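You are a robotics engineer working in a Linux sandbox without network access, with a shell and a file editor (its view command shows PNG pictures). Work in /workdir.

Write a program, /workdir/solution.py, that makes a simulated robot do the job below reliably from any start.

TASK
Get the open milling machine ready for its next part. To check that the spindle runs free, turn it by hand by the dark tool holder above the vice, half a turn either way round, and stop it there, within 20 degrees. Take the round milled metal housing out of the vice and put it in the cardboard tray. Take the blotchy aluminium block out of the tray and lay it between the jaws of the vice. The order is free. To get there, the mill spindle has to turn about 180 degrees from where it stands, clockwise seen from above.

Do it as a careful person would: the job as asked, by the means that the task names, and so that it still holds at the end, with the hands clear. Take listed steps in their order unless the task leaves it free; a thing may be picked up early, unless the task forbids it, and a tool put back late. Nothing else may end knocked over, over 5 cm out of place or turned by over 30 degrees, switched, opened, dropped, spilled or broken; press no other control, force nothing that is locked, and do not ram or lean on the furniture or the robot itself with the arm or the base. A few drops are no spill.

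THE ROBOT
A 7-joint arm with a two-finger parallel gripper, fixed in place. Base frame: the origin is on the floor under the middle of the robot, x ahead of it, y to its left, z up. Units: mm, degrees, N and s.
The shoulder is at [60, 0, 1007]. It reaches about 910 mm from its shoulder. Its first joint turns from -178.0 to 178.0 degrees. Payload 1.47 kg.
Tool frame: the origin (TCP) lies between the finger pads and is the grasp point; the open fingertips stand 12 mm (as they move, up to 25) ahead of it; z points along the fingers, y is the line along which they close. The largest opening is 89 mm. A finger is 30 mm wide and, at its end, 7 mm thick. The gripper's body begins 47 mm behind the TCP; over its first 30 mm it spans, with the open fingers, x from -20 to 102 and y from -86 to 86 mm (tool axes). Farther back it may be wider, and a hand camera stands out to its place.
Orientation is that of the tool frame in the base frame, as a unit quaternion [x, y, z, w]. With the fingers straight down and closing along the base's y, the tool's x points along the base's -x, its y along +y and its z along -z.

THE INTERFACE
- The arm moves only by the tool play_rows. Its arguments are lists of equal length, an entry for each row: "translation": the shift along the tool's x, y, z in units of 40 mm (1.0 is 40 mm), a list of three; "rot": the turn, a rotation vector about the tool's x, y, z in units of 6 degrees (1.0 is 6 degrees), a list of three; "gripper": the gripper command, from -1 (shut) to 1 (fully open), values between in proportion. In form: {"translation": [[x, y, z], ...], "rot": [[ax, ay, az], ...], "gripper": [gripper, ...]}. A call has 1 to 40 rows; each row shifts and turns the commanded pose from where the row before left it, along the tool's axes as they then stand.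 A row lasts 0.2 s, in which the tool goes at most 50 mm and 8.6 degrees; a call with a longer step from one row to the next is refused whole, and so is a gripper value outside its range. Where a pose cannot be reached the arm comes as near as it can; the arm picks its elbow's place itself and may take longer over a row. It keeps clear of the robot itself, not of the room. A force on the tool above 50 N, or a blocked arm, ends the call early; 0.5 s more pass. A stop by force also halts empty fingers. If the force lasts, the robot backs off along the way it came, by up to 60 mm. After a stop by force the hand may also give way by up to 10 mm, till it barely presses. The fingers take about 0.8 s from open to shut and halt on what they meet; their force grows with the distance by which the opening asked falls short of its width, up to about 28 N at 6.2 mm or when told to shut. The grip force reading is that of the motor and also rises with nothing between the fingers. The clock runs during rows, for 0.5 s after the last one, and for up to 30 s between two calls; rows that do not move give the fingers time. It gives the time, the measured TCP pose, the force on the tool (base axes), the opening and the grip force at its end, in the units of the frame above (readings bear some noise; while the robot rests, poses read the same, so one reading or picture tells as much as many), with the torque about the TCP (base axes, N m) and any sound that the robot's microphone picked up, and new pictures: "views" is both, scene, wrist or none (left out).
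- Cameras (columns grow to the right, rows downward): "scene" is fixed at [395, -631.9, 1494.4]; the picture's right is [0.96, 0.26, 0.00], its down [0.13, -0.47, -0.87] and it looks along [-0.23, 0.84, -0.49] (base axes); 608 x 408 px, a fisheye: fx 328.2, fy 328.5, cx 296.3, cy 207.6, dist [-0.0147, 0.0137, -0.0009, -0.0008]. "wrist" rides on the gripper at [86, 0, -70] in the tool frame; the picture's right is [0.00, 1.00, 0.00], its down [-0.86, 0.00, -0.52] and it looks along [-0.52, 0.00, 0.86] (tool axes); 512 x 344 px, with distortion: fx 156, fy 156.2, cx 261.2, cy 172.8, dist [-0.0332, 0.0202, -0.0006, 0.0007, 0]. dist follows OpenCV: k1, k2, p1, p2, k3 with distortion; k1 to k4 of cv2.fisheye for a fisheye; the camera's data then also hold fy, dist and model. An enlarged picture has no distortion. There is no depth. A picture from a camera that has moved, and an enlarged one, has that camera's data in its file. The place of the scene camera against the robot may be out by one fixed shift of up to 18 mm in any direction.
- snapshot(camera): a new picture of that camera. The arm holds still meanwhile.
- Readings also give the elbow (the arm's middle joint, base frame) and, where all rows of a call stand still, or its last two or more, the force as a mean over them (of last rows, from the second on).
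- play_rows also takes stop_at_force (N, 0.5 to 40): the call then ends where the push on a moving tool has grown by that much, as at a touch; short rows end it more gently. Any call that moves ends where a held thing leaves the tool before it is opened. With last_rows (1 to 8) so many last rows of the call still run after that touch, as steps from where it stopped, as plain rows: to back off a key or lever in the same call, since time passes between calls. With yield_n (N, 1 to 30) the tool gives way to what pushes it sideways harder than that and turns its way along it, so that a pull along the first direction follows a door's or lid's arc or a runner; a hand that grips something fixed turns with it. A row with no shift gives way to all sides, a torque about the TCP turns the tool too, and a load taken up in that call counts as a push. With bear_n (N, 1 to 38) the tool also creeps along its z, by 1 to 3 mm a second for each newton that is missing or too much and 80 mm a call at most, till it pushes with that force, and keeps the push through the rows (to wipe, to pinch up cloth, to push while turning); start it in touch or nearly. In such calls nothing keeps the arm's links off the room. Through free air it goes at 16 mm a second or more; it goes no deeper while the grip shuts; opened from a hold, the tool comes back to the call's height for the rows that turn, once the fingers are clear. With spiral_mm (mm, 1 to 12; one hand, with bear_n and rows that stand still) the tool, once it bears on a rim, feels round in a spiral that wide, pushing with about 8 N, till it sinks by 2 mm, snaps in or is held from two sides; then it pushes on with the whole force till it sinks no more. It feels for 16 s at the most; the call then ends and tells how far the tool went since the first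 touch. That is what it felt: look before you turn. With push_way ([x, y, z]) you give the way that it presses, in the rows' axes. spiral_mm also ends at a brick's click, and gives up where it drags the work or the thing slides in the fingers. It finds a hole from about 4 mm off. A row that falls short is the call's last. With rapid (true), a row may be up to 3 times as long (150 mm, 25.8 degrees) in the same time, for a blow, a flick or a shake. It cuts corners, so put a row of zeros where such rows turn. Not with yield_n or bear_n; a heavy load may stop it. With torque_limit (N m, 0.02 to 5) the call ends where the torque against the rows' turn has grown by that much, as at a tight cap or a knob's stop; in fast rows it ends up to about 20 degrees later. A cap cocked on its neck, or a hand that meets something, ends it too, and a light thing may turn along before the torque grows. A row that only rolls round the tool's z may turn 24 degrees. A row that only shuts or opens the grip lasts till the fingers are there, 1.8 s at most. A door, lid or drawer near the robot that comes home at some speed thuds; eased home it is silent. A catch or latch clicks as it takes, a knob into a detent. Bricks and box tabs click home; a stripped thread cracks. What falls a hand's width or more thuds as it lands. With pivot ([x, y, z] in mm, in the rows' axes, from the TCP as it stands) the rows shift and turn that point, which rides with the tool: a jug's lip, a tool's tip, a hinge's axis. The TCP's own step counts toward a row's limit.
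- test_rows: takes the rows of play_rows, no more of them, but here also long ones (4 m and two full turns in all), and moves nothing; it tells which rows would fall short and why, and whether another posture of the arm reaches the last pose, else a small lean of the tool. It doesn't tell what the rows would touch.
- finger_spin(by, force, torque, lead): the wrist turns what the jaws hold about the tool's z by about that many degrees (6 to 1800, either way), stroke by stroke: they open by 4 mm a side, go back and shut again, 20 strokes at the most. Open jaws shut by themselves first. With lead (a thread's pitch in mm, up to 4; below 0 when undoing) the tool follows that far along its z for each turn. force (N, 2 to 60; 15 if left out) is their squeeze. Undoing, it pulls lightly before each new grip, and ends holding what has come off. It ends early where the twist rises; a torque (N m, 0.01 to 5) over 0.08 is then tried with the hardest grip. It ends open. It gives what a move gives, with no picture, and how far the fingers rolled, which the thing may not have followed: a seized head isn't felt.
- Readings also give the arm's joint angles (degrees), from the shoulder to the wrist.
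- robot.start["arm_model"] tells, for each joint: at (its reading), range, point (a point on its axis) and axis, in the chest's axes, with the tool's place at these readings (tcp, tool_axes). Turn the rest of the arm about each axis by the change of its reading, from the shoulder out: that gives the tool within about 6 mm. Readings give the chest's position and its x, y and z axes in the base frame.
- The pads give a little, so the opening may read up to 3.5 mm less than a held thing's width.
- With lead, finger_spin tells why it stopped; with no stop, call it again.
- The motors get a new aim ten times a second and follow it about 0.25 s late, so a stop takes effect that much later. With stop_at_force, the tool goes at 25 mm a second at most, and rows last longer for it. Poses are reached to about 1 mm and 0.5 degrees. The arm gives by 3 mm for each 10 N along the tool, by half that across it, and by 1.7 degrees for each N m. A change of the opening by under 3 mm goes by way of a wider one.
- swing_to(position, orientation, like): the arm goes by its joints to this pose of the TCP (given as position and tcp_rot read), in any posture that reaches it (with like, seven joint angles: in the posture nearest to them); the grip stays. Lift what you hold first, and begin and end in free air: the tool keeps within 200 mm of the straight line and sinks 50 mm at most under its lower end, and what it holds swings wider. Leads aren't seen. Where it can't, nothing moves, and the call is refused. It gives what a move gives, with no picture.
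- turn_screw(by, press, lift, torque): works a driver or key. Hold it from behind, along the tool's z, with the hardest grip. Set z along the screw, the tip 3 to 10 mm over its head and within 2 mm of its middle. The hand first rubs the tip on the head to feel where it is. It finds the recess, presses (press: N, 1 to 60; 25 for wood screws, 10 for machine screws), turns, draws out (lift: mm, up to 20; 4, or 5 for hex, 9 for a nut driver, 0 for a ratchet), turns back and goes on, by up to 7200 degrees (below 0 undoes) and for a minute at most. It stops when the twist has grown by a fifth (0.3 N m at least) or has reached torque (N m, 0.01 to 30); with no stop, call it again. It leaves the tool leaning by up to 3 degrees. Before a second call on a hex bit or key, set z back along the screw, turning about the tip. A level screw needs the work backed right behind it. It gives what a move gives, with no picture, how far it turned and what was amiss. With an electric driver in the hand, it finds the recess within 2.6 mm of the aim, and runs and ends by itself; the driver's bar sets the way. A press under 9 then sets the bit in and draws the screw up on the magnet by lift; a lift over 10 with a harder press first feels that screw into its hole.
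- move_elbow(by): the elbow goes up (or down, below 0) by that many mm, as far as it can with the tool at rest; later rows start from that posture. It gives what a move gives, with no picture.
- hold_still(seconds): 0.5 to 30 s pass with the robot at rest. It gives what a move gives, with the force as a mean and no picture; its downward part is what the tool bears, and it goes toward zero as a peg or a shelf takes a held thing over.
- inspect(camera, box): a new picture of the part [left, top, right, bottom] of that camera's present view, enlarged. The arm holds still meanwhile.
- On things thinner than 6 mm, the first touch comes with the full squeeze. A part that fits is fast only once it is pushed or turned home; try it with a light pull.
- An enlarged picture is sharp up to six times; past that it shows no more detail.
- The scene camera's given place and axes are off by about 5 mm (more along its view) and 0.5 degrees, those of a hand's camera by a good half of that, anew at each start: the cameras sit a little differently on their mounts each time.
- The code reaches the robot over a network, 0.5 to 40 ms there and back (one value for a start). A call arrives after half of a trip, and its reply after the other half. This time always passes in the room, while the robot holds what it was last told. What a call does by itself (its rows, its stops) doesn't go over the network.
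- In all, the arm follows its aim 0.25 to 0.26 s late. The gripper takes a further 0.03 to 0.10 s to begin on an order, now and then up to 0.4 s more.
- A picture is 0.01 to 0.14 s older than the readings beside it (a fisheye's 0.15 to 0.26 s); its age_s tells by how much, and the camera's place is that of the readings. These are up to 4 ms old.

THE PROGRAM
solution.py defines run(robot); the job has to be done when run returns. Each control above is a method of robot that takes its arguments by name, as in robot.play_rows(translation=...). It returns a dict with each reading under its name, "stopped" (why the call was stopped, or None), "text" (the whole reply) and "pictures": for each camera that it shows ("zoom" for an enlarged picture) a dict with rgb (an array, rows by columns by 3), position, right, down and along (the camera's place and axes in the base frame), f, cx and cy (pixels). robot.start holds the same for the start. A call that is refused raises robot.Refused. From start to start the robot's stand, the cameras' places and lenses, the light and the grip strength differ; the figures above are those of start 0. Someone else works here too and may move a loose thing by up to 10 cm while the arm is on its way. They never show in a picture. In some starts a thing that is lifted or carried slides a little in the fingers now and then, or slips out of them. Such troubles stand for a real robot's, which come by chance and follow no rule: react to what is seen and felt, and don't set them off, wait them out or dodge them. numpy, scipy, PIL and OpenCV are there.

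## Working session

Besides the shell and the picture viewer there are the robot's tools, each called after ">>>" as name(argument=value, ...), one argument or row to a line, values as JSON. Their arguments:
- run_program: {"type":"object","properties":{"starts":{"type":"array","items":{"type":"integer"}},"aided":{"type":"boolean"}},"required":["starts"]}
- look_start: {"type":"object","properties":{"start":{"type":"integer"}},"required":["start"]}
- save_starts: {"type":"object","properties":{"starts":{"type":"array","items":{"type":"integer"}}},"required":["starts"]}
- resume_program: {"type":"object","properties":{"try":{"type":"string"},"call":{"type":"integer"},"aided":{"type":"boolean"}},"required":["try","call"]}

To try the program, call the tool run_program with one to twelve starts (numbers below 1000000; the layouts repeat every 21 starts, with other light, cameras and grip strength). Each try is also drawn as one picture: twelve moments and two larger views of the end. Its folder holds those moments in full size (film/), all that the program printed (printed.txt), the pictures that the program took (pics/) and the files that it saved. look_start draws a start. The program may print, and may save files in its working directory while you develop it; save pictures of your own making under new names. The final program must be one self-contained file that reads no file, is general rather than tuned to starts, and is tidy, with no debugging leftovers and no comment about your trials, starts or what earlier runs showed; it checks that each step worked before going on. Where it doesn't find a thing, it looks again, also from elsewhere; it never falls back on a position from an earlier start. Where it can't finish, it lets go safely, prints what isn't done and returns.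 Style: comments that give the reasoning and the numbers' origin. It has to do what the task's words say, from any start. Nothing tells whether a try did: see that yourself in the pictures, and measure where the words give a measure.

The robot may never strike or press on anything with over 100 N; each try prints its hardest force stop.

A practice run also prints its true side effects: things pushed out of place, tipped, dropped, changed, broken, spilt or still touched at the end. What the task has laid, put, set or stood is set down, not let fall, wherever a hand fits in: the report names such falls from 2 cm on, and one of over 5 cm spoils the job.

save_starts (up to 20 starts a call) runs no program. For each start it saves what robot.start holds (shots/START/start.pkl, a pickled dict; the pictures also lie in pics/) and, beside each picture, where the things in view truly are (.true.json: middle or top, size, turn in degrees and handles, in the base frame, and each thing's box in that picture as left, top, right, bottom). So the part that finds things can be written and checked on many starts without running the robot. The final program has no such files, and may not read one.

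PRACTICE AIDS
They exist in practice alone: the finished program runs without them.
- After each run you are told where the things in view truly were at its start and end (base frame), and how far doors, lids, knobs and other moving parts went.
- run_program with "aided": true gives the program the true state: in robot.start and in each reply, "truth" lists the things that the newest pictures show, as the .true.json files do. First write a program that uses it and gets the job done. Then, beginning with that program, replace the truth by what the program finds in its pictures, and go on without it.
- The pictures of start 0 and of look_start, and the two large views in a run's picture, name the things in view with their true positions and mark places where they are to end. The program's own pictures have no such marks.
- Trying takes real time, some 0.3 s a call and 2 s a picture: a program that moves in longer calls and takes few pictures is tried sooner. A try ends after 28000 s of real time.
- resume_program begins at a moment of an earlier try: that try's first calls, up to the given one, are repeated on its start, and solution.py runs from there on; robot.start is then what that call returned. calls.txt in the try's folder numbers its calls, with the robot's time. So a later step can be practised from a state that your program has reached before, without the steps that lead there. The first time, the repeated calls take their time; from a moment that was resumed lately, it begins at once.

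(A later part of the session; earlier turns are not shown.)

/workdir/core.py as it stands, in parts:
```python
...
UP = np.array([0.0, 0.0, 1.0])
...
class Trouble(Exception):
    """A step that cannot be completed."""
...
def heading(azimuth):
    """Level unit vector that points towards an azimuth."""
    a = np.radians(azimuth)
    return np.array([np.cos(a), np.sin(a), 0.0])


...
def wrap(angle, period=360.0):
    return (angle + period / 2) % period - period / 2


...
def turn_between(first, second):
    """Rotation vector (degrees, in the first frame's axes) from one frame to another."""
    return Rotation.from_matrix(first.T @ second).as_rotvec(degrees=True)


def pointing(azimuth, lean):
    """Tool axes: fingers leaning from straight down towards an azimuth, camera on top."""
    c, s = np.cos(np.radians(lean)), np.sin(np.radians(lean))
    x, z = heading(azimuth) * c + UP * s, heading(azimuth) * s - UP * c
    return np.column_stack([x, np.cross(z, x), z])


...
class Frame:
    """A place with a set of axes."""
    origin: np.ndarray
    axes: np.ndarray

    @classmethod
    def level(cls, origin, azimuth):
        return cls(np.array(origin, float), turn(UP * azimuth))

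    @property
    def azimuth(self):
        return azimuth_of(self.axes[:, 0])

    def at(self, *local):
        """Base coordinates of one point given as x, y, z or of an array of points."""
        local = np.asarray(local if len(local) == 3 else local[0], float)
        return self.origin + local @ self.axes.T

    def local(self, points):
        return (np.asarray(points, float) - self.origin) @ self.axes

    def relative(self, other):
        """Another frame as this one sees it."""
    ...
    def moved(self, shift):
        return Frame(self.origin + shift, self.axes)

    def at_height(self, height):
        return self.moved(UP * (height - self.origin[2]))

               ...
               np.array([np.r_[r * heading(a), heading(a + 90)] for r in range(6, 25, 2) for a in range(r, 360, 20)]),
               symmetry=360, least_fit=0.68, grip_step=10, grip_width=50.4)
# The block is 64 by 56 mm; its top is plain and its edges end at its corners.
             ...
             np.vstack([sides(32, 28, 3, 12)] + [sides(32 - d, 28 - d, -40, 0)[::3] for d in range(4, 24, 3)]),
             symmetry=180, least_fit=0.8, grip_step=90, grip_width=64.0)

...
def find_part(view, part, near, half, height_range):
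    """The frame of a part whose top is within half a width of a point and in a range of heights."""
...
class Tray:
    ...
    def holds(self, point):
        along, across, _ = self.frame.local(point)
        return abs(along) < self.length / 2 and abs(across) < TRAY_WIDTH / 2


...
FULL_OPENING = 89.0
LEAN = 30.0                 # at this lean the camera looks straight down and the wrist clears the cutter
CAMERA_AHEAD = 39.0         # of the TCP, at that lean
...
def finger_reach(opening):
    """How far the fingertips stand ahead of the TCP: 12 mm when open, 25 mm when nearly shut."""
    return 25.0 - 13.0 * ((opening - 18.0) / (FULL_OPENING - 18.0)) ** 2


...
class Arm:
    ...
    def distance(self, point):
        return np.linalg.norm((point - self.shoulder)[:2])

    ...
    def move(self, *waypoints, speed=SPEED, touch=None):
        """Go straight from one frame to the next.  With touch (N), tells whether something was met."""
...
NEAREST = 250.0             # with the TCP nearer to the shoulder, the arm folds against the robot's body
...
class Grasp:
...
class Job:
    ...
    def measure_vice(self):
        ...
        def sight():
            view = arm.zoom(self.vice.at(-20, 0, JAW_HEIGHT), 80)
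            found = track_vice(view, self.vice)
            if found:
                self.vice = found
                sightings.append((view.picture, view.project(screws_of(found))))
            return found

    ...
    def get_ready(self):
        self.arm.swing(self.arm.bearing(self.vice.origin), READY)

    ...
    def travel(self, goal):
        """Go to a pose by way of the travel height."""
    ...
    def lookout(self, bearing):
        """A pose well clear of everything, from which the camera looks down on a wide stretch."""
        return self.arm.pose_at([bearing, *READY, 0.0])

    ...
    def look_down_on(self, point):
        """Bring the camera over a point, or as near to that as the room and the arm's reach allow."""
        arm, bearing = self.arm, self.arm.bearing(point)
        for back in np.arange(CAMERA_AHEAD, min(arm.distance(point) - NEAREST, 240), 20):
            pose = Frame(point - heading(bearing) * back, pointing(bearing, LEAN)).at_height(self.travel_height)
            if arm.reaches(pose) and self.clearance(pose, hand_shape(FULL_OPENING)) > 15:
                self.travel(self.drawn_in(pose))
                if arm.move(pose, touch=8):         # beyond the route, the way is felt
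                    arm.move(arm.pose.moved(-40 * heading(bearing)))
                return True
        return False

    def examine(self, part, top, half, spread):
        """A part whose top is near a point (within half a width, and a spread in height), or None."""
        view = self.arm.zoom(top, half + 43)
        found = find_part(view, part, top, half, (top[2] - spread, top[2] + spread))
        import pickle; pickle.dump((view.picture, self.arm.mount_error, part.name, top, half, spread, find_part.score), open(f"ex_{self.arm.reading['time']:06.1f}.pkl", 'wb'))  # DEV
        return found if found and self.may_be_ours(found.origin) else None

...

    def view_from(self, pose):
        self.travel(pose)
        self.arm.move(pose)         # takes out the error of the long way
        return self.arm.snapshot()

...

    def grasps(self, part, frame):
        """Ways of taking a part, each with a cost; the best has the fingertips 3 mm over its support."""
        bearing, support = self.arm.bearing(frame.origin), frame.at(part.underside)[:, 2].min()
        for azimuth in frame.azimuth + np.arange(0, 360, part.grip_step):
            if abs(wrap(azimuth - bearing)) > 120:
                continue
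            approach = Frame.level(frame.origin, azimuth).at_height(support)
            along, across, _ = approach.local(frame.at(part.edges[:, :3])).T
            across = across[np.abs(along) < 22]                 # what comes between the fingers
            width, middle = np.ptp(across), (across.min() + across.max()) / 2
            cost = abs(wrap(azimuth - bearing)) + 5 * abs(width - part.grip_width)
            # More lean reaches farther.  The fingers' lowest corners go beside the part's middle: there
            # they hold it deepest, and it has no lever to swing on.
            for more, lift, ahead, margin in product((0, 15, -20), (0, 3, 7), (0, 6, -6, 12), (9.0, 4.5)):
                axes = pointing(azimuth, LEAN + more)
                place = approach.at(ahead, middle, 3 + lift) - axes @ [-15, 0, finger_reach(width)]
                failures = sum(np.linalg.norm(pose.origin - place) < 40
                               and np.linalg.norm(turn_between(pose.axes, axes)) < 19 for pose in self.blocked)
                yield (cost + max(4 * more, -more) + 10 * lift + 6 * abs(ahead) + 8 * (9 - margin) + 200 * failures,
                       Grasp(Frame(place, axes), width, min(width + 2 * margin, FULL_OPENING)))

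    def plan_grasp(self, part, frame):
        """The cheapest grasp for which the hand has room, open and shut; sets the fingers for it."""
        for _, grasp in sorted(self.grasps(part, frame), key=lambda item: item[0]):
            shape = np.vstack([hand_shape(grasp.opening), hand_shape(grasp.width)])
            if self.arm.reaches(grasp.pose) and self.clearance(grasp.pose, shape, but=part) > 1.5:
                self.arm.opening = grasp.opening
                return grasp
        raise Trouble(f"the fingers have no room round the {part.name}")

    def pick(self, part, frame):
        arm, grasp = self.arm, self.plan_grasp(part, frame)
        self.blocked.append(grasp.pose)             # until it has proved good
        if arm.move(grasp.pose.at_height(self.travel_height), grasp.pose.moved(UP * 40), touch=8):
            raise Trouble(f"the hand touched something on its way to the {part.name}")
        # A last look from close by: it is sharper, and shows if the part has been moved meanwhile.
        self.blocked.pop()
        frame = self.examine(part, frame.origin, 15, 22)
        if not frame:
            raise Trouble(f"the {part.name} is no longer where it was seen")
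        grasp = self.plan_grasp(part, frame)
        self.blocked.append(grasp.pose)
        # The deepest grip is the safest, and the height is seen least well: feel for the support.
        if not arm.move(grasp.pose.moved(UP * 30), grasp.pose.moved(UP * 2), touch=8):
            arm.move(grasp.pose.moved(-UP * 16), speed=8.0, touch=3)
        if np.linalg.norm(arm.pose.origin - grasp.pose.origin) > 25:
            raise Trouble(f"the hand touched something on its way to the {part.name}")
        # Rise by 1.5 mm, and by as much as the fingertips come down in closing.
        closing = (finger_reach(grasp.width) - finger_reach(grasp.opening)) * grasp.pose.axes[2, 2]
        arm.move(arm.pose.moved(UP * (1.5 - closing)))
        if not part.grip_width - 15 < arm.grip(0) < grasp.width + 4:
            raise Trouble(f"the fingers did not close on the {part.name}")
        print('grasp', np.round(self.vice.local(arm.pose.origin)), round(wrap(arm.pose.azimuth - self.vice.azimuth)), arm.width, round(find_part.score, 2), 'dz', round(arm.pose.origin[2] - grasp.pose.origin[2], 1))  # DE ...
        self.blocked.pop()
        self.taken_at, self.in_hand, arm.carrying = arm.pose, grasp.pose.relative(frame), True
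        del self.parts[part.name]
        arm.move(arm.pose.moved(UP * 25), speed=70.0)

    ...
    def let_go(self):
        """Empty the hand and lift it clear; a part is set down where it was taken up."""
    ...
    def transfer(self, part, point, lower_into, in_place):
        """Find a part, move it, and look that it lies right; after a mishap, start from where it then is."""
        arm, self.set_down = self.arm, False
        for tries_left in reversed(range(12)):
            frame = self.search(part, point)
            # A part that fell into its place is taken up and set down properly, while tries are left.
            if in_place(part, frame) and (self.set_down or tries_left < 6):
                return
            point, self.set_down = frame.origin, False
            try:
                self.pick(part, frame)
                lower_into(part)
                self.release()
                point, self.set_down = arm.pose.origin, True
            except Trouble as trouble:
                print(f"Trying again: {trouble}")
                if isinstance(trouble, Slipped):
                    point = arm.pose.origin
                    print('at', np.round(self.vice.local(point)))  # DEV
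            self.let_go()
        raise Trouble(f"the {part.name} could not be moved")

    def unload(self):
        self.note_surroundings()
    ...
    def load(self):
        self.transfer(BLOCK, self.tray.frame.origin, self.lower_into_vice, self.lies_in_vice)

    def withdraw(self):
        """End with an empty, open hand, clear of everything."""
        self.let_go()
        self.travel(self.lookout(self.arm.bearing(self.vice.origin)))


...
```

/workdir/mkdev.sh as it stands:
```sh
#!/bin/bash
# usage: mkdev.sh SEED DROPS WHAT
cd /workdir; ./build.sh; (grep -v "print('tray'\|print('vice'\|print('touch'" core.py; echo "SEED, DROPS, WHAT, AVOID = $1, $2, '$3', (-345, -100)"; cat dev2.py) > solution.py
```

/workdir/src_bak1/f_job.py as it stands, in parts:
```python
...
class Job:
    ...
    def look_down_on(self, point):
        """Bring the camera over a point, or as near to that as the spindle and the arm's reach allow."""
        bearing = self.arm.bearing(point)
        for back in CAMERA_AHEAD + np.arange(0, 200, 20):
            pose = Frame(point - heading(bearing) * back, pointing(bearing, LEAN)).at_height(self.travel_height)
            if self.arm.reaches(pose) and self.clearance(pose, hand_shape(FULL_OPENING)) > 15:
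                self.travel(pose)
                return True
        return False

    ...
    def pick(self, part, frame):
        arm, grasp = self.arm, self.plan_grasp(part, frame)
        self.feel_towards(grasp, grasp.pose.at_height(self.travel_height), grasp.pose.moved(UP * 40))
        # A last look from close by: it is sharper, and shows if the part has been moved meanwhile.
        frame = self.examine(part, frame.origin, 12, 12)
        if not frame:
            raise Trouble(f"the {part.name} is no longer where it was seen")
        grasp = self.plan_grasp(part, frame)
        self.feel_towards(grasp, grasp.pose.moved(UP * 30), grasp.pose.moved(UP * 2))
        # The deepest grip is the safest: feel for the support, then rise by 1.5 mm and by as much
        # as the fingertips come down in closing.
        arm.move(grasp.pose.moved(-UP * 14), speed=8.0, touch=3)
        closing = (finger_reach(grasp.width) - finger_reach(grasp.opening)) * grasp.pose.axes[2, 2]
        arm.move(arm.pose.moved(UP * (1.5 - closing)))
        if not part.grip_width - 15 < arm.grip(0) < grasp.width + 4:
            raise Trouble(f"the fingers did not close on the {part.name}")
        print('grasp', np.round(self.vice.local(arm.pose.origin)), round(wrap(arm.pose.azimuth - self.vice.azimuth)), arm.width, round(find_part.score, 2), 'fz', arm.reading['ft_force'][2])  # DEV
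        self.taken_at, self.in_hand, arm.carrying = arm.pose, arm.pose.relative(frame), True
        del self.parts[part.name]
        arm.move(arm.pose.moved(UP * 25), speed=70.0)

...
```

>>> run_program(
  starts=[0,1,2,40],
)

```text
start 0: the program ran to its end; ended at 347 s after 233 calls; force stops 0; side effects: spare was dropped, not set down; picture: runs/026_start0/film.png
truly, at the start (base frame, mm): mill spindle middle [431.0, 361.0, 1273.0], turned to 0.0 degrees (shut 0.0, open 360.0); milled metal housing middle [426.0, 355.0, 944.0], turned -135.0 degrees; cardboard tray middle [218.0, -491.0, 886.0], turned -136.0 degrees; tarnished aluminium block middle [197.0, -469.0, 873.0], turned -135.0 degrees; machine vice top [431.0, 361.0, 930.0], turned -135.0 degrees; screen console middle [292.0, -166.0, 902.0], turned -135.0 degrees; console run button middle [276.0, -290.0, 940.0], slid to -0.0 (shut 0.0, open 2.0)
truly, at the end (base frame, mm): mill spindle middle [431.0, 361.0, 1273.0], turned to 0.0 degrees (shut 0.0, open 360.0); milled metal housing middle [275.0, -552.0, 871.0], turned 156.0 degrees; cardboard tray middle [218.0, -491.0, 886.0], turned -136.0 degrees; tarnished aluminium block middle [430.0, 360.0, 940.0], turned -135.0 degrees; machine vice top [431.0, 361.0, 930.0], turned -135.0 degrees; vice jaw middle [470.0, 399.0, 935.0], slid to 0.0 (shut 0.0, open 19.0)
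truly, parts that move: mill spindle turns from 0 (shut) to 360 (open) degrees: 0 at the start, 0 to 0 on the way, 0 at the end; console run button slides from 0 (shut) to 2 (open) mm: -0 at the start, -0 to -0 on the way, -0 at the end; vice jaw slides from 0 (shut) to 19 (open) mm: 0 at the start, 0 to 0 on the way, 0 at the end
found housing [ 1. -0. 22.] 179 tilt 2 0.92 t 42.9
grasp [ 5. -0. 30.] 0 50.8 0.94 dz -4.6
Trying again: DROP
at [-459. -420.   85.]
changes [(-413, -509, -40, 0.95), (71, -442, 0, 0.36), (-102, -247, -20, 0.33), (-35, -223, -60, 0.32), (-205, -336, 40, 0.29)]
found housing [-404. -515.  -67.] 111 tilt 1 0.82 t 86.4
grasp [-404. -518.  -40.] -79 50.7 0.8 dz 3.3
Trying again: DROP
at [-584. -448.   86.]
changes [(-538, -536, -60, 0.85), (-43, -395, 40, 0.26)]
found housing [-524. -520.  -66.] 116 tilt 2 0.91 t 132.9
grasp [-524. -520.  -40.] -88 50.7 0.83 dz 9.6
Trying again: DROP
at [-524. -521.   85.]
changes [(-541, -546, -60, 0.82), (-209, -334, 40, 0.45), (24, -461, -120, 0.37), (-138, -320, 0, 0.35), (-46, -461, -80, 0.26)]
found housing [-523. -528.  -67.] 112 tilt 2 0.89 t 174.7
grasp [-525. -529.  -40.] -92 50.9 0.84 dz 9.1
found housing [-754. -541.  -48.] 111 tilt 1 0.99 t 209.8
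found block [-753. -420.  -48.] 0 tilt 3 0.97 t 215.1
grasp [-753. -423.  -40.] -90 63.6 0.96 dz 1.4
Trying again: DROP
at [-657. -436.   85.]
found block [-738. -428.  -47.] 0 tilt 3 0.97 t 235.9
grasp [-738. -432.  -40.] -89 63.5 0.96 dz 1.4
Trying again: DROP
at [-505. -418.   86.]
changes [(-752, -524, -60, 0.82), (-781, -446, -100, 0.53), (-724, -418, -60, 0.52), (-537, -429, -60, 0.5), (68, -447, 0, 0.46)]
found block [-537. -425.  -51.] 21 tilt 1 0.94 t 291.4
grasp [-534. -435.  -45.] -69 63.3 0.95 dz -2.0
Trying again: DROP
at [-38. -85.  87.]
found block [  15. -144.  -49.] -29 tilt 2 0.97 t 314.6
grasp [  25. -151.  -44.] -29 56.4 0.98 dz -1.3
found block [-2. -0. 20.] 0 tilt 1 0.9 t 346.9

start 1: the program ran to its end; ended at 376 s after 194 calls; force stops 0; side effects: part was dropped, not set down; milled metal housing was let fall 13 cm into its place; picture: runs/026_start1/film.png
truly, at the start (base frame, mm): mill spindle middle [502.0, 290.0, 1273.0], turned to 0.0 degrees (shut 0.0, open 360.0); milled metal housing middle [497.0, 285.0, 944.0], turned -135.0 degrees; cardboard tray middle [289.0, -561.0, 886.0], turned -136.0 degrees; tarnished aluminium block middle [268.0, -540.0, 873.0], turned -135.0 degrees; machine vice top [502.0, 290.0, 930.0], turned -135.0 degrees; spindle head middle [595.0, 383.0, 1506.0], slid to 0.0 (shut 0.0, open 250.0)
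truly, at the end (base frame, mm): mill spindle middle [502.0, 290.0, 1273.0], turned to 0.0 degrees (shut 0.0, open 360.0); milled metal housing middle [402.0, -422.0, 868.0], turned 140.0 degrees; cardboard tray middle [289.0, -561.0, 886.0], turned -136.0 degrees; tarnished aluminium block middle [268.0, -540.0, 873.0], turned -135.0 degrees; machine vice top [502.0, 290.0, 930.0], turned -135.0 degrees; console run button middle [336.0, -356.0, 940.0], slid to -0.0 (shut 0.0, open 2.0); screen console middle [358.0, -234.0, 902.0], turned -138.0 degrees; aluminium block middle [147.0, -655.0, 908.0], turned -135.0 degrees; aluminium block middle [147.0, -655.0, 889.0], turned -135.0 degrees; aluminium block middle [187.0, -696.0, 908.0], turned -135.0 degrees; aluminium block middle [187.0, -696.0, 889.0], turned -135.0 degrees; aluminium block middle [147.0, -655.0, 870.0], turned -135.0 degrees; aluminium block middle [187.0, -695.0, 870.0], turned -135.0 degrees; aluminium block middle [107.0, -615.0, 908.0], turned -135.0 degrees; aluminium block middle [107.0, -615.0, 889.0], turned -135.0 degrees; aluminium block middle [228.0, -736.0, 908.0], turned -135.0 degrees
truly, parts that move: mill spindle turns from 0 (shut) to 360 (open) degrees: 0 at the start, 0 to 0 on the way, 0 at the end; spindle head slides from 0 (shut) to 250 (open) mm: 0 at the start, 0 to 0 on the way, 0 at the end; vice jaw slides from 0 (shut) to 19 (open) mm: 0 at the start, 0 to 0 on the way, 0 at the end; console run button slides from 0 (shut) to 2 (open) mm: -0 at the start, -0 to -0 on the way, -0 at the end
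y to the housing
found housing [-580. -440.  -70.] 111 tilt 1 0.89 t 125.8
Trying again: the hand touched something on its way to the housing
found housing [-580. -440.  -69.] 111 tilt 1 0.91 t 149.9
Trying again: the hand touched something on its way to the housing
found housing [-580. -440.  -69.] 111 tilt 2 0.92 t 172.3
Trying again: the hand touched something on its way to the housing
found housing [-580. -440.  -69.] 110 tilt 1 0.9 t 196.4
Trying again: the hand touched something on its way to the housing
found housing [-580. -440.  -70.] 111 tilt 1 0.88 t 215.6
Trying again: the fingers did not close on the housing
found housing [-580. -440.  -70.] 111 tilt 1 0.9 t 246.6
Trying again: the fingers did not close on the housing
found housing [-580. -440.  -70.] 111 tilt 1 0.89 t 276.2
Trying again: the fingers did not close on the housing
found housing [-581. -442.  -69.] 109 tilt 2 0.9 t 307.2
grasp [-571. -440.  -40.] 156 50.7 0.83 dz 28.6
Trying again: DROP
at [-571. -439.   84.]
changes [(-574, -464, -60, 0.79), (-648, -503, -120, 0.69), (-475, -322, -20, 0.51), (-550, -319, -20, 0.51), (-553, -181, -40, 0.37)]
found housing [-578. -448.  -69.] 114 tilt 1 0.85 t 358.6
SHORT [ 422. -409.  891.] [ 428. -403.  855.] 22 time: 375.0
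position: [421.5, -409.1, 890.8]
tcp_rot: [0.681, 0.727, 0.053, -0.064]
ft_force: [-0.3, -0.5, 3.0]
wrist_torque: [0.01, 0.17, 0.01]
grip_width: 82.3
finger_force: 1.6
joint angles: [0.5, 85.6, -106.4, 89.4, 84.1, 115.8, 175.6]
elbow: [351.2, -47.9, 1040.1]
out of reach, approached as far as the arm can: row 17 (row 17: joint 7 at its end (1 is at the shoulder); short by 1.0 mm and 4.0 degrees)
joints allow a turn about the tool's z of: [0.0, -360.0]
chest position: [0.1, 0.3, 1007.0]
chest axes: [[1.0, 0.0002, 0.0], [-0.0002, 1.0, -0.0001], [0.0, 0.0001, 1.0]]
Trying again: a move fell short
SHORT [ 422. -408.  932.] [ 422. -409. 1014.] 7 time: 376.2
position: [421.6, -408.1, 931.5]
tcp_rot: [0.677, 0.731, 0.056, -0.066]
ft_force: [-0.2, 0.8, 0.0]
wrist_torque: [0.01, -0.01, 0.02]
grip_width: 82.1
finger_force: 0.1
joint angles: [-5.5, 91.1, -119.1, 85.4, 92.5, 128.7, 175.2]
elbow: [348.0, -72.5, 1024.7]
out of reach, approached as far as the arm can: row 3 (row 3: joint 7 at its end (1 is at the shoulder); short by 10.0 mm and 0.0 degrees)
joints allow a turn about the tool's z of: [0.0, -350.0]
chest position: [0.1, 0.2, 1007.0]
chest axes: [[1.0, 0.0, 0.0], [0.0, 1.0, 0.0], [0.0, 0.0, 1.0]]
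FAILED a move fell short 376.2

start 2: the program ran to its end; ended at 198 s after 135 calls; force stops 0; side effects: none; picture: runs/026_start2/film.png
truly, at the start (base frame, mm): mill spindle middle [467.0, 325.0, 1273.0], turned to 0.0 degrees (shut 0.0, open 360.0); milled metal housing middle [462.0, 320.0, 944.0], turned -135.0 degrees; cardboard tray middle [253.0, -526.0, 886.0], turned -136.0 degrees; tarnished aluminium block middle [233.0, -505.0, 873.0], turned -135.0 degrees; machine vice top [467.0, 325.0, 930.0], turned -135.0 degrees; screen console middle [327.0, -201.0, 902.0], turned -135.0 degrees; console run button middle [311.0, -325.0, 940.0], slid to -0.0 (shut 0.0, open 2.0); braided console lead middle [178.0, -187.0, 845.0]
truly, at the end (base frame, mm): mill spindle middle [467.0, 325.0, 1273.0], turned to 0.0 degrees (shut 0.0, open 360.0); milled metal housing middle [296.0, -390.0, 882.0], turned 119.0 degrees; cardboard tray middle [253.0, -526.0, 886.0], turned -136.0 degrees; tarnished aluminium block middle [233.0, -505.0, 873.0], turned -135.0 degrees; machine vice top [467.0, 325.0, 930.0], turned -135.0 degrees; aluminium block middle [192.0, -700.0, 908.0], turned -135.0 degrees; aluminium block middle [232.0, -742.0, 908.0], turned -135.0 degrees; aluminium block middle [192.0, -700.0, 889.0], turned -135.0 degrees; aluminium block middle [152.0, -660.0, 908.0], turned -135.0 degrees; aluminium block middle [232.0, -741.0, 889.0], turned -135.0 degrees; aluminium block middle [192.0, -700.0, 870.0], turned -135.0 degrees; aluminium block middle [152.0, -660.0, 889.0], turned -135.0 degrees; aluminium block middle [272.0, -782.0, 908.0], turned -135.0 degrees; aluminium block middle [232.0, -741.0, 870.0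], turned -135.0 degrees; aluminium block middle [152.0, -660.0, 870.0], turned -135.0 degrees; aluminium block middle [272.0, -782.0, 889.0], turned -135.0 degrees
truly, parts that move: mill spindle turns from 0 (shut) to 360 (open) degrees: 0 at the start, 0 to 0 on the way, 0 at the end; console run button slides from 0 (shut) to 2 (open) mm: -0 at the start, -0 to -0 on the way, -0 at the end; vice jaw slides from 0 (shut) to 19 (open) mm: 0 at the start, 0 to 0 on the way, 0 at the end; vice valve turns from 0 (shut) to 90 (open) degrees: 0 at the start, 0 to 0 on the way, 0 at the end; cycle start button slides from 0 (shut) to 4 (open) mm: -0 at the start, -0 to -0 on the way, -0 at the end
found housing [ 1. -0. 22.] 179 tilt 1 0.92 t 43.0
grasp [ 4. -0. 31.] -11 50.8 0.91 dz -3.0
Trying again: DROP
at [-591. -441.   87.]
changes [(-577, -448, -60, 0.69)]
found housing [-575. -436.  -66.] 87 tilt 1 0.83 t 84.2
Trying again: the hand touched something on its way to the housing
changes [(-590, -521, -60, 0.81), (-540, -458, 0, 0.78), (-105, -342, -40, 0.53), (1, -442, -120, 0.52), (-69, -413, -80, 0.5)]
found housing [-582. -508.  -66.] 93 tilt 1 0.85 t 126.2
grasp [-585. -502.  -43.] 179 66.7 0.78 dz 15.7
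Trying again: DROP
at [-675. -450.   86.]
changes [(-629, -383, 0, 0.75)]
FAILED the housing was not found 195.9

start 40: the program ran to its end; ended at 232 s after 190 calls; force stops 0; side effects: spare was dropped, not set down; part was dropped, not set down; milled metal housing was let fall 12 cm into its place; tarnished aluminium block was let fall 12 cm into its place; picture: runs/026_start40/film.png
truly, at the start (base frame, mm): mill spindle middle [250.0, 610.0, 1273.0], turned to 0.0 degrees (shut 0.0, open 360.0); milled metal housing middle [250.0, 603.0, 944.0], turned -90.0 degrees; cardboard tray middle [701.0, -143.0, 886.0], turned -91.0 degrees; tarnished aluminium block middle [671.0, -143.0, 873.0], turned -90.0 degrees; machine vice top [250.0, 610.0, 930.0], turned -90.0 degrees
truly, at the end (base frame, mm): mill spindle middle [250.0, 610.0, 1273.0], turned to 0.0 degrees (shut 0.0, open 360.0); milled metal housing middle [677.0, -52.0, 871.0], turned 163.0 degrees; cardboard tray middle [702.0, -129.0, 886.0], turned -91.0 degrees; tarnished aluminium block middle [686.0, -112.0, 881.0], turned -90.0 degrees; aluminium block middle [781.0, -310.0, 908.0], turned -90.0 degrees; aluminium block middle [724.0, -310.0, 908.0], turned -90.0 degrees; aluminium block middle [781.0, -310.0, 889.0], turned -90.0 degrees; aluminium block middle [724.0, -310.0, 889.0], turned -90.0 degrees; console run button middle [600.0, 40.0, 940.0], slid to -0.0 (shut 0.0, open 2.0); aluminium block middle [838.0, -311.0, 908.0], turned -90.0 degrees; aluminium block middle [667.0, -310.0, 908.0], turned -90.0 degrees; aluminium block middle [781.0, -309.0, 870.0], turned -90.0 degrees; aluminium block middle [724.0, -309.0, 870.0], turned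 -90.0 degrees; aluminium block middle [838.0, -310.0, 889.0], turned -90.0 degrees; aluminium block middle [667.0, -309.0, 889.0], turned -90.0 degrees; aluminium block middle [838.0, -310.0, 870.0], turned -90.0 degrees
truly, parts that move: mill spindle turns from 0 (shut) to 360 (open) degrees: 0 at the start, 0 to 0 on the way, 0 at the end; console run button slides from 0 (shut) to 2 (open) mm: -0 at the start, -0 to -0 on the way, -0 at the end; vice valve turns from 0 (shut) to 90 (open) degrees: 0 at the start, 0 to 0 on the way, 0 at the end; cycle start button slides from 0 (shut) to 4 (open) mm: -0 at the start, -0 to -0 on the way, -0 at the end; vice jaw slides from 0 (shut) to 19 (open) mm: 0 at the start, 0 to 0 on the way, 0 at the end; program dial turns from 0 (shut) to 90 (open) degrees: 0 at the start, 0 to 0 on the way, 0 at the end; work light switch turns from 0 (shut) to 90 (open) degrees: 0 at the start, 0 to 0 on the way, 0 at the end; coolant reservoir lid turns from 0 (shut) to 92 (open) degrees: -0 at the start, -0 to -0 on the way, -0 at the end
found housing [ 1. -0. 22.] 180 tilt 1 0.94 t 45.6
grasp [ 4.  0. 31.] -20 51.4 0.89 dz -4.1
Trying again: DROP
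at [-734. -453.   81.]
found housing [-681. -443.  -50.] 90 tilt 1 0.96 t 70.3
Trying again: the fingers did not close on the housing
found housing [-664. -435.  -50.] 74 tilt 0 0.94 t 97.7
Trying again: the fingers have no room round the housing
found housing [-664. -434.  -49.] 74 tilt 0 0.94 t 105.8
Trying again: the fingers have no room round the housing
found housing [-664. -435.  -49.] 73 tilt 0 0.94 t 113.8
Trying again: the fingers have no room round the housing
found housing [-664. -435.  -49.] 73 tilt 0 0.96 t 122.0
Trying again: the fingers have no room round the housing
found housing [-664. -435.  -50.] 73 tilt 0 0.95 t 130.3
found block [-755. -432.  -47.] -7 tilt 3 0.97 t 135.5
grasp [-756. -435.  -39.] -97 63.7 0.96 dz 2.5
Trying again: DROP
at [-654. -427.   85.]
changes [(-679, -432, -60, 0.9), (-815, -282, 40, 0.62), (-894, -612, -120, 0.61), (-889, -407, -120, 0.59), (-834, -377, -60, 0.58)]
FAILED the block was not found 230.7
```

```bash
cd /workdir; head -n 12 runs/026_start1/printed.txt | cut -c1-160; ls runs/026_start1/ex_* | xargs -n1 basename | tr '\n' ' '; echo; ls runs/026_start2/ex_* | xargs -n1 basename | tr '\n' ' '; echo;  ls runs/026_start40/ex_* | xargs -n1 basename | tr '\n' ' '
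cat > exm.py <<'E'
# montage of examine dumps: run:time ...
import sys,pickle,glob,numpy as np
from PIL import Image,ImageDraw
ims=[]
for a in sys.argv[1:]:
    run,t=a.split(':'); fs=sorted(glob.glob(f'runs/{run}/ex_*.pkl'))
    f=min(fs,key=lambda f:abs(float(f[-10:-4])-float(t)))
    d=pickle.load(open(f,'rb')); im=Image.fromarray(np.uint8(255*(d[0]['rgb']/255.)**0.8)).resize((410,275))
    ImageDraw.Draw(im).text((3,3),f'{run} {f[-10:-4]} {d[2]} {d[6]:.2f}',fill=(255,0,0)); ims.append(im)
M=Image.new('RGB',(410*min(3,len(ims)),275*((len(ims)+2)//3)))
for k,i in enumerate(ims): M.paste(i,(k%3*410,k//3*275))
M.save('m.png')
E
python exm.py 026_start1:125 026_start1:133 026_start1:180 026_start2:172 026_start40:80 026_start40:180
```

```text
found housing [ 1. -0. 22.] 180 tilt 1 0.93 t 46.2
grasp [ 4. -0. 31.] -10 50.9 0.93 dz -4.6
Trying again: DROP
at [-621. -444.   86.]
changes [(-575, -455, -60, 0.76), (-645, -504, -120, 0.7)]
found housing [-579. -439.  -59.] 113 tilt 1 0.85 t 89.1
Trying again: the hand touched something on its way to the housing
found housing [-580. -440.  -69.] 111 tilt 1 0.91 t 106.0
Trying again: the hand touched something on its way to the housing
found housing [-580. -440.  -70.] 111 tilt 1 0.89 t 125.8
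Trying again: the hand touched something on its way to the housing
found housing [-580. -440.  -69.] 111 tilt 1 0.91 t 149.9
ex_0046.2.pkl ex_0049.4.pkl ex_0089.1.pkl ex_0096.9.pkl ex_0106.0.pkl ex_0125.8.pkl ex_0139.1.pkl ex_0149.9.pkl ex_0163.3.pkl ex_0172.3.pkl ex_0186.5.pkl ex_0196.4.pkl ex_0215.6.pkl ex_0229.7.pkl ex_0246.6.pkl ex_0260.6.pkl ex_0276.2.pkl ex_0290.9.pkl ex_0307.2.pkl ex_0321.8.pkl ex_0358.6.pkl ex_0368.7.pkl 
ex_0043.0.pkl ex_0046.1.pkl ex_0084.2.pkl ex_0097.6.pkl ex_0126.2.pkl ex_0134.2.pkl ex_0152.7.pkl ex_0177.2.pkl ex_0186.5.pkl ex_0195.9.pkl 
ex_0045.6.pkl ex_0048.7.pkl ex_0070.3.pkl ex_0079.1.pkl ex_0097.7.pkl ex_0105.8.pkl ex_0113.8.pkl ex_0122.0.pkl ex_0130.3.pkl ex_0135.5.pkl ex_0141.0.pkl ex_0156.8.pkl ex_0181.0.pkl ex_0189.6.pkl ex_0200.0.pkl ex_0210.3.pkl ex_0219.1.pkl ex_0224.6.pkl ex_0230.7.pkl 
```

View /workdir/m.png

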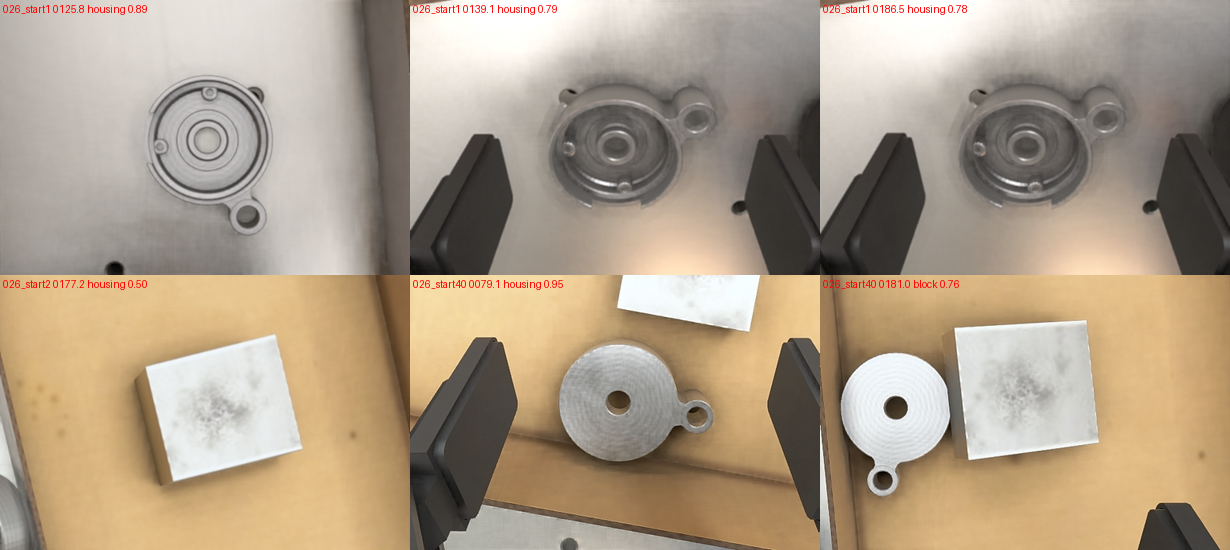

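```bash
cd /workdir; python - <<'E'
p='src/c_parts.py'; s=open(p).read()
s=s.replace("least_fit=0.68","least_fit=0.6").replace("least_fit=0.8,","least_fit=0.7,")
open(p,'w').write(s)

p='src/e_arm.py'; s=open(p).read()
s=s.replace('''    @property
    def width(self):''','''    @property
    def eye(self):
        return self.pose.at(self.mount.at(self.mount_error[:3]))

    @property
    def width(self):''')
open(p,'w').write(s)

p='src/f_job.py'; s=open(p).read()
s=s.replace('''        for back in np.arange(CAMERA_AHEAD, min(arm.distance(point) - NEAREST, 240), 20):
            pose = Frame(point - heading(bearing) * back, pointing(bearing, LEAN)).at_height(self.travel_height)
''','''        for back in CAMERA_AHEAD + np.arange(0, 200, 20):
            place = arm.shoulder + heading(bearing) * max(arm.distance(point) - back, NEAREST)
            pose = Frame(place, pointing(bearing, LEAN)).at_height(self.travel_height)
''')
s=s.replace('''    def view_from(self''','''    def confirm(self, part, first):
        """Look again from 70 mm away.  That rules out chance, and the lines of sight cross at the true height."""
        arm, eye, place = self.arm, self.arm.eye, self.arm.pose.origin
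        arm.move(arm.pose.moved(heading(arm.bearing(place)) * (-70 if arm.distance(place) > NEAREST + 70 else 70)))
        second = self.examine(part, first.origin, 15, 22)
        if not second:
            return None
        ways = np.column_stack([first.origin - eye, arm.eye - second.origin])
        shares = np.linalg.lstsq(ways, arm.eye - eye, rcond=None)[0]
        print('  confirm', round(find_part.score, 2), 'miss', round(np.linalg.norm(eye + ways @ shares - arm.eye), 1), 'dz', round((shares[0] - 1) * ways[2, 0], 1))  # DEV
        if np.linalg.norm(eye + ways @ shares - arm.eye) > 3 or np.abs(shares - 1).max() > 0.15:
            return None
        return Frame(eye + ways[:, 0] * shares[0], first.axes)

    def view_from(self''')
s=s.replace('''                if found:
                    self.parts[part.name] = found''','''                found = found and self.confirm(part, found)
                if found:
                    self.parts[part.name] = found''')
a=s.index("    def grasps("); b=s.index("    def plan_grasp(")
s=s[:a]+'''    def leans_at(self, point):
        """The hand's leans, the best first.  More lean reaches farther and keeps under the spindle's head."""
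        if self.vice.local(point)[0] > -200:
            return LEAN, 45
        # Among things that have not been measured, an upright hand is the least in the way.
        return (LEAN, 10, 45) if self.tray.holds(point) else (10, LEAN, 45)

    def grasps(self, part, frame):
        """Ways of taking a part, each with a cost; the best has the fingertips 3 mm over its support."""
        bearing, support = self.arm.bearing(frame.origin), frame.at(part.underside)[:, 2].min()
        for azimuth in frame.azimuth + np.arange(0, 360, part.grip_step):
            if abs(wrap(azimuth - bearing)) > 115:
                continue
            approach = Frame.level(frame.origin, azimuth).at_height(support)
            along, across, _ = approach.local(frame.at(part.edges[:, :3])).T
            across = across[np.abs(along) < 22]                 # what comes between the fingers
            width, middle = np.ptp(across), (across.min() + across.max()) / 2
            askew = abs(np.degrees(np.arcsin(frame.axes[:, 2] @ approach.axes[:, 1])))
            cost = abs(wrap(azimuth - bearing)) + 5 * abs(width - part.grip_width) + 8 * max(askew - 5, 0)
            for rank, lean in enumerate(self.leans_at(frame.origin)):
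                axes = pointing(azimuth, lean)
                failures = sum(np.linalg.norm(pose.origin - frame.origin) < 40
                               and np.linalg.norm(turn_between(pose.axes, axes)) < 19 for pose in self.blocked)
                # The fingers' lowest corners go beside the part's middle: there they hold it deepest,
                # and it has no lever to swing on.
                for lift, ahead, margin in product((0, 3, 7), (0, 6, -6, 12), (9.0, 4.5)):
                    place = approach.at(ahead, middle, 3 + lift) - axes @ [-15, 0, finger_reach(width)]
                    yield (cost + 40 * rank + 200 * failures + 10 * lift + 6 * abs(ahead) + 8 * (9 - margin),
                           Grasp(Frame(place, axes), width, min(width + 2 * margin, FULL_OPENING)))

'''+s[b:]
s=s.replace('''        frame = self.examine(part, frame.origin, 15, 22)
        if not frame:
            raise Trouble(f"the {part.name} is no longer where it was seen")
''','''        seen = self.examine(part, frame.origin, 15, 22)
        if not seen:
            raise Trouble(f"the {part.name} is no longer where it was seen")
        way = seen.origin - arm.eye
        frame = Frame(arm.eye + way * (frame.origin - arm.eye)[2] / way[2], seen.axes)
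''')
s=s.replace("        # The deepest grip is the safest, and the height is seen least well: feel for the support.\n","        # The deepest grip is the safest: feel for the support.\n")
s=s.replace("arm.move(grasp.pose.moved(-UP * 16), speed=8.0, touch=3)","arm.move(grasp.pose.moved(-UP * 14), speed=8.0, touch=3)")
s=s.replace("if np.linalg.norm(arm.pose.origin - grasp.pose.origin) > 25:","if arm.pose.origin[2] > grasp.pose.origin[2] + 6:")
s=s.replace('''            self.let_go()
        raise Trouble(f"the {part.name} could not be moved")''','''            self.let_go()
            if not self.set_down:
                self.withdraw()
        raise Trouble(f"the {part.name} could not be moved")''')
s=s.replace('''        """End with an empty, open hand, clear of everything."""
        self.let_go()
        self.travel(self.lookout(self.arm.bearing(self.vice.origin)))''','''        """Get clear of everything with an empty, open hand, and bring back an elbow that has wandered."""
        self.let_go()
        self.travel(self.lookout(self.arm.bearing(self.vice.origin)))
        self.get_ready()''')
open(p,'w').write(s)
E
./mkdev.sh 3 3 housing; python -c "import solution"; grep -n "def transfer" -A28 core.py
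```

```text
1253:    def transfer(self, part, point, lower_into, in_place):
1254-        """Find a part, move it, and look that it lies right; after a mishap, start from where it then is."""
1255-        arm, self.set_down = self.arm, False
1256-        for tries_left in reversed(range(12)):
1257-            frame = self.search(part, point)
1258-            # A part that fell into its place is taken up and set down properly, while tries are left.
1259-            if in_place(part, frame) and (self.set_down or tries_left < 6):
1260-                return
1261-            point, self.set_down = frame.origin, False
1262-            try:
1263-                self.pick(part, frame)
1264-                lower_into(part)
1265-                self.release()
1266-                point, self.set_down = arm.pose.origin, True
1267-            except Trouble as trouble:
1268-                print(f"Trying again: {trouble}")
1269-                if isinstance(trouble, Slipped):
1270-                    point = arm.pose.origin
1271-                    print('at', np.round(self.vice.local(point)))  # DEV
1272-            self.let_go()
1273-            if not self.set_down:
1274-                self.withdraw()
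1275-        raise Trouble(f"the {part.name} could not be moved")
1276-
1277-    def unload(self):
1278-        self.note_surroundings()
1279-        attempt(self.choose_spot, 2)
1280-        self.transfer(HOUSING, self.vice.origin, self.lower_into_tray, self.lies_in_tray)
1281-
```

>>> run_program(
  starts=[0,1,2],
)

```text
start 0: the program ran to its end; ended at 161 s after 118 calls; force stops 0; side effects: none; picture: runs/027_start0/film.png
truly, at the start (base frame, mm): mill spindle middle [431.0, 361.0, 1273.0], turned to 0.0 degrees (shut 0.0, open 360.0); milled metal housing middle [426.0, 355.0, 944.0], turned -135.0 degrees; cardboard tray middle [218.0, -491.0, 886.0], turned -136.0 degrees; tarnished aluminium block middle [197.0, -469.0, 873.0], turned -135.0 degrees; machine vice top [431.0, 361.0, 930.0], turned -135.0 degrees; screen console middle [292.0, -166.0, 902.0], turned -135.0 degrees; console run button middle [276.0, -290.0, 940.0], slid to -0.0 (shut 0.0, open 2.0)
truly, at the end (base frame, mm): mill spindle middle [431.0, 361.0, 1273.0], turned to 0.0 degrees (shut 0.0, open 360.0); milled metal housing middle [675.0, -22.0, 810.0], turned -18.0 degrees; cardboard tray middle [218.0, -491.0, 886.0], turned -136.0 degrees; tarnished aluminium block middle [197.0, -469.0, 873.0], turned -135.0 degrees; machine vice top [431.0, 361.0, 930.0], turned -135.0 degrees; aluminium block middle [157.0, -665.0, 908.0], turned -135.0 degrees; aluminium block middle [196.0, -706.0, 908.0], turned -135.0 degrees; aluminium block middle [157.0, -665.0, 889.0], turned -135.0 degrees; aluminium block middle [116.0, -625.0, 908.0], turned -135.0 degrees; aluminium block middle [197.0, -706.0, 889.0], turned -135.0 degrees; aluminium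 block middle [116.0, -625.0, 889.0], turned -135.0 degrees; aluminium block middle [157.0, -665.0, 870.0], turned -135.0 degrees; aluminium block middle [237.0, -747.0, 908.0], turned -135.0 degrees; aluminium block middle [197.0, -706.0, 870.0], turned -135.0 degrees; aluminium block middle [117.0, -625.0, 870.0], turned -135.0 degrees; aluminium block middle [237.0, -747.0, 889.0], turned -135.0 degrees
truly, parts that move: mill spindle turns from 0 (shut) to 360 (open) degrees: 0 at the start, 0 to 0 on the way, 0 at the end; console run button slides from 0 (shut) to 2 (open) mm: -0 at the start, -0 to -0 on the way, -0 at the end; vice jaw slides from 0 (shut) to 19 (open) mm: 0 at the start, 0 to 0 on the way, 0 at the end
  confirm 0.88 miss 0.3 dz -0.4
found housing [ 1. -1. 21.] 179 tilt 2 0.88 t 44.4
grasp [ 3. -1. 29.] 0 51.0 0.95 dz -2.1
Trying again: DROP
at [ -61. -117.   88.]
changes [(-118, -435, -100, 0.9), (-104, -315, -20, 0.74), (-36, -311, -60, 0.48), (63, -170, -120, 0.33), (35, -198, -100, 0.31)]
FAILED the housing was not found 159.6

start 1: the program ran to its end; ended at 155 s after 106 calls; force stops 0; side effects: part was dropped, not set down; milled metal housing was let fall 12 cm into its place; picture: runs/027_start1/film.png
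truly, at the start (base frame, mm): mill spindle middle [502.0, 290.0, 1273.0], turned to 0.0 degrees (shut 0.0, open 360.0); milled metal housing middle [497.0, 285.0, 944.0], turned -135.0 degrees; cardboard tray middle [289.0, -561.0, 886.0], turned -136.0 degrees; tarnished aluminium block middle [268.0, -540.0, 873.0], turned -135.0 degrees; machine vice top [502.0, 290.0, 930.0], turned -135.0 degrees; spindle head middle [595.0, 383.0, 1506.0], slid to 0.0 (shut 0.0, open 250.0)
truly, at the end (base frame, mm): mill spindle middle [502.0, 290.0, 1273.0], turned to 0.0 degrees (shut 0.0, open 360.0); milled metal housing middle [388.0, -417.0, 881.0], turned -94.0 degrees; cardboard tray middle [289.0, -561.0, 886.0], turned -136.0 degrees; tarnished aluminium block middle [268.0, -540.0, 873.0], turned -135.0 degrees; machine vice top [502.0, 290.0, 930.0], turned -135.0 degrees; aluminium block middle [228.0, -736.0, 908.0], turned -135.0 degrees; aluminium block middle [267.0, -777.0, 908.0], turned -135.0 degrees; aluminium block middle [228.0, -736.0, 889.0], turned -135.0 degrees; aluminium block middle [187.0, -696.0, 908.0], turned -135.0 degrees; aluminium block middle [267.0, -777.0, 889.0], turned -135.0 degrees; aluminium block middle [187.0, -696.0, 889.0], turned -135.0 degrees; aluminium block middle [228.0, -736.0, 870.0], turned -135.0 degrees; aluminium block middle [307.0, -817.0, 908.0], turned -135.0 degrees; aluminium block middle [268.0, -777.0, 870.0], turned -135.0 degrees; aluminium block middle [187.0, -695.0, 870.0], turned -135.0 degrees; aluminium block middle [307.0, -817.0, 889.0], turned -135.0 degrees
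truly, parts that move: mill spindle turns from 0 (shut) to 360 (open) degrees: 0 at the start, 0 to 0 on the way, 0 at the end; spindle head slides from 0 (shut) to 250 (open) mm: 0 at the start, 0 to 0 on the way, 0 at the end; vice jaw slides from 0 (shut) to 19 (open) mm: 0 at the start, 0 to 0 on the way, 0 at the end; console run button slides from 0 (shut) to 2 (open) mm: -0 at the start, -0 to -0 on the way, -0 at the end
  confirm 0.79 miss 0.2 dz -2.7
found housing [ 1. -0. 20.] 180 tilt 1 0.79 t 47.1
grasp [ 3. -1. 30.] -10 51.1 0.92 dz 0.0
Trying again: DROP
at [-621. -445.   87.]
changes [(-585, -424, -40, 0.66), (-663, -481, -120, 0.49), (16, -443, -80, 0.4), (-98, -401, 20, 0.28)]
FAILED the housing was not found 153.2

start 2: the program ran to its end; ended at 442 s after 289 calls; force stops 0; side effects: spare was dropped, not set down; tarnished aluminium block was let fall 13 cm into its place; picture: runs/027_start2/film.png
truly, at the start (base frame, mm): mill spindle middle [467.0, 325.0, 1273.0], turned to 0.0 degrees (shut 0.0, open 360.0); milled metal housing middle [462.0, 320.0, 944.0], turned -135.0 degrees; cardboard tray middle [253.0, -526.0, 886.0], turned -136.0 degrees; tarnished aluminium block middle [233.0, -505.0, 873.0], turned -135.0 degrees; machine vice top [467.0, 325.0, 930.0], turned -135.0 degrees; screen console middle [327.0, -201.0, 902.0], turned -135.0 degrees; console run button middle [311.0, -325.0, 940.0], slid to -0.0 (shut 0.0, open 2.0); braided console lead middle [178.0, -187.0, 845.0]
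truly, at the end (base frame, mm): mill spindle middle [467.0, 325.0, 1273.0], turned to 0.0 degrees (shut 0.0, open 360.0); milled metal housing middle [320.0, -592.0, 871.0], turned -25.0 degrees; cardboard tray middle [254.0, -526.0, 886.0], turned -136.0 degrees; tarnished aluminium block middle [377.0, -355.0, 870.0], turned 14.0 degrees; machine vice top [467.0, 325.0, 930.0], turned -135.0 degrees; aluminium block middle [192.0, -700.0, 908.0], turned -135.0 degrees; aluminium block middle [232.0, -742.0, 908.0], turned -135.0 degrees; aluminium block middle [192.0, -700.0, 889.0], turned -135.0 degrees; aluminium block middle [152.0, -660.0, 908.0], turned -135.0 degrees; aluminium block middle [232.0, -741.0, 889.0], turned -135.0 degrees; aluminium block middle [192.0, -700.0, 870.0], turned -135.0 degrees; aluminium block middle [152.0, -660.0, 889.0], turned -135.0 degrees; aluminium block middle [272.0, -782.0, 908.0], turned -135.0 degrees; aluminium block middle [232.0, -741.0, 870.0], turned -135.0 degrees; aluminium block middle [272.0, -782.0, 889.0], turned -135.0 degrees; aluminium block middle [152.0, -660.0, 870.0], turned -135.0 degrees
truly, parts that move: mill spindle turns from 0 (shut) to 360 (open) degrees: 0 at the start, 0 to 0 on the way, 0 at the end; console run button slides from 0 (shut) to 2 (open) mm: -0 at the start, -0 to -0 on the way, -0 at the end; vice jaw slides from 0 (shut) to 19 (open) mm: 0 at the start, 0 to 0 on the way, 0 at the end; vice valve turns from 0 (shut) to 90 (open) degrees: 0 at the start, 0 to 0 on the way, 0 at the end; cycle start button slides from 0 (shut) to 4 (open) mm: -0 at the start, -0 to -0 on the way, -0 at the end
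  confirm 0.85 miss 0.4 dz -3.7
found housing [ 1. -0. 18.] 179 tilt 1 0.85 t 45.6
grasp [ 3.  0. 31.] -10 51.1 0.87 dz 2.4
Trying again: DROP
at [-589. -445.   88.]
changes [(-543, -441, -40, 0.72)]
  confirm 0.78 miss 0.4 dz 14.0
found housing [-541. -439.  -56.] 118 tilt 1 0.78 t 96.7
Trying again: the housing is no longer where it was seen
changes [(-587, -499, -60, 0.75), (-541, -446, 0, 0.66), (-102, -410, -60, 0.29), (-25, -410, -120, 0.25)]
  confirm 0.86 miss 0.7 dz 11.6
found housing [-587. -482.  -55.] 119 tilt 1 0.86 t 154.3
grasp [-576. -480.  -43.] -10 50.8 0.78 dz 4.1
Trying again: DROP
at [-574. -460.   86.]
changes [(-493, -520, -80, 0.87)]
  confirm 0.8 miss 1.1 dz 11.1
found housing [-476. -488.  -63.] -90 tilt 1 0.8 t 205.6
grasp [-475. -495.  -43.] -88 50.8 0.82 dz 10.4
Trying again: DROP
at [-482. -421.   84.]
changes [(-503, -449, -40, 0.85), (55, -378, 0, 0.5), (59, -445, 0, 0.43), (147, -413, -60, 0.41), (-23, -314, 20, 0.35)]
  confirm 0.73 miss 0.3 dz 12.9
found housing [-498. -444.  -56.] -71 tilt 2 0.73 t 253.9
grasp [-500. -459.  -42.] -89 50.2 0.76 dz 6.9
  confirm 0.98 miss 0.1 dz -2.3
found housing [-754. -538.  -50.] -70 tilt 0 0.98 t 295.5
  confirm 0.98 miss 0.3 dz 0.6
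found block [-752. -422.  -47.] 0 tilt 2 0.98 t 301.8
grasp [-751. -426.  -39.] -90 63.5 0.95 dz 0.7
Trying again: DROP
at [-654. -432.   86.]
  confirm 0.97 miss 0.3 dz -1.4
found block [-719. -428.  -47.] -1 tilt 3 0.97 t 338.7
grasp [-721. -428.  -37.] 179 56.5 0.97 dz 0.7
Trying again: DROP
at [-595. -422.   85.]
changes [(-740, -532, -60, 0.77), (-747, -419, -80, 0.57), (-500, -411, -40, 0.32), (-54, -425, -20, 0.27), (-15, -463, -80, 0.27)]
FAILED the block was not found 440.8
```

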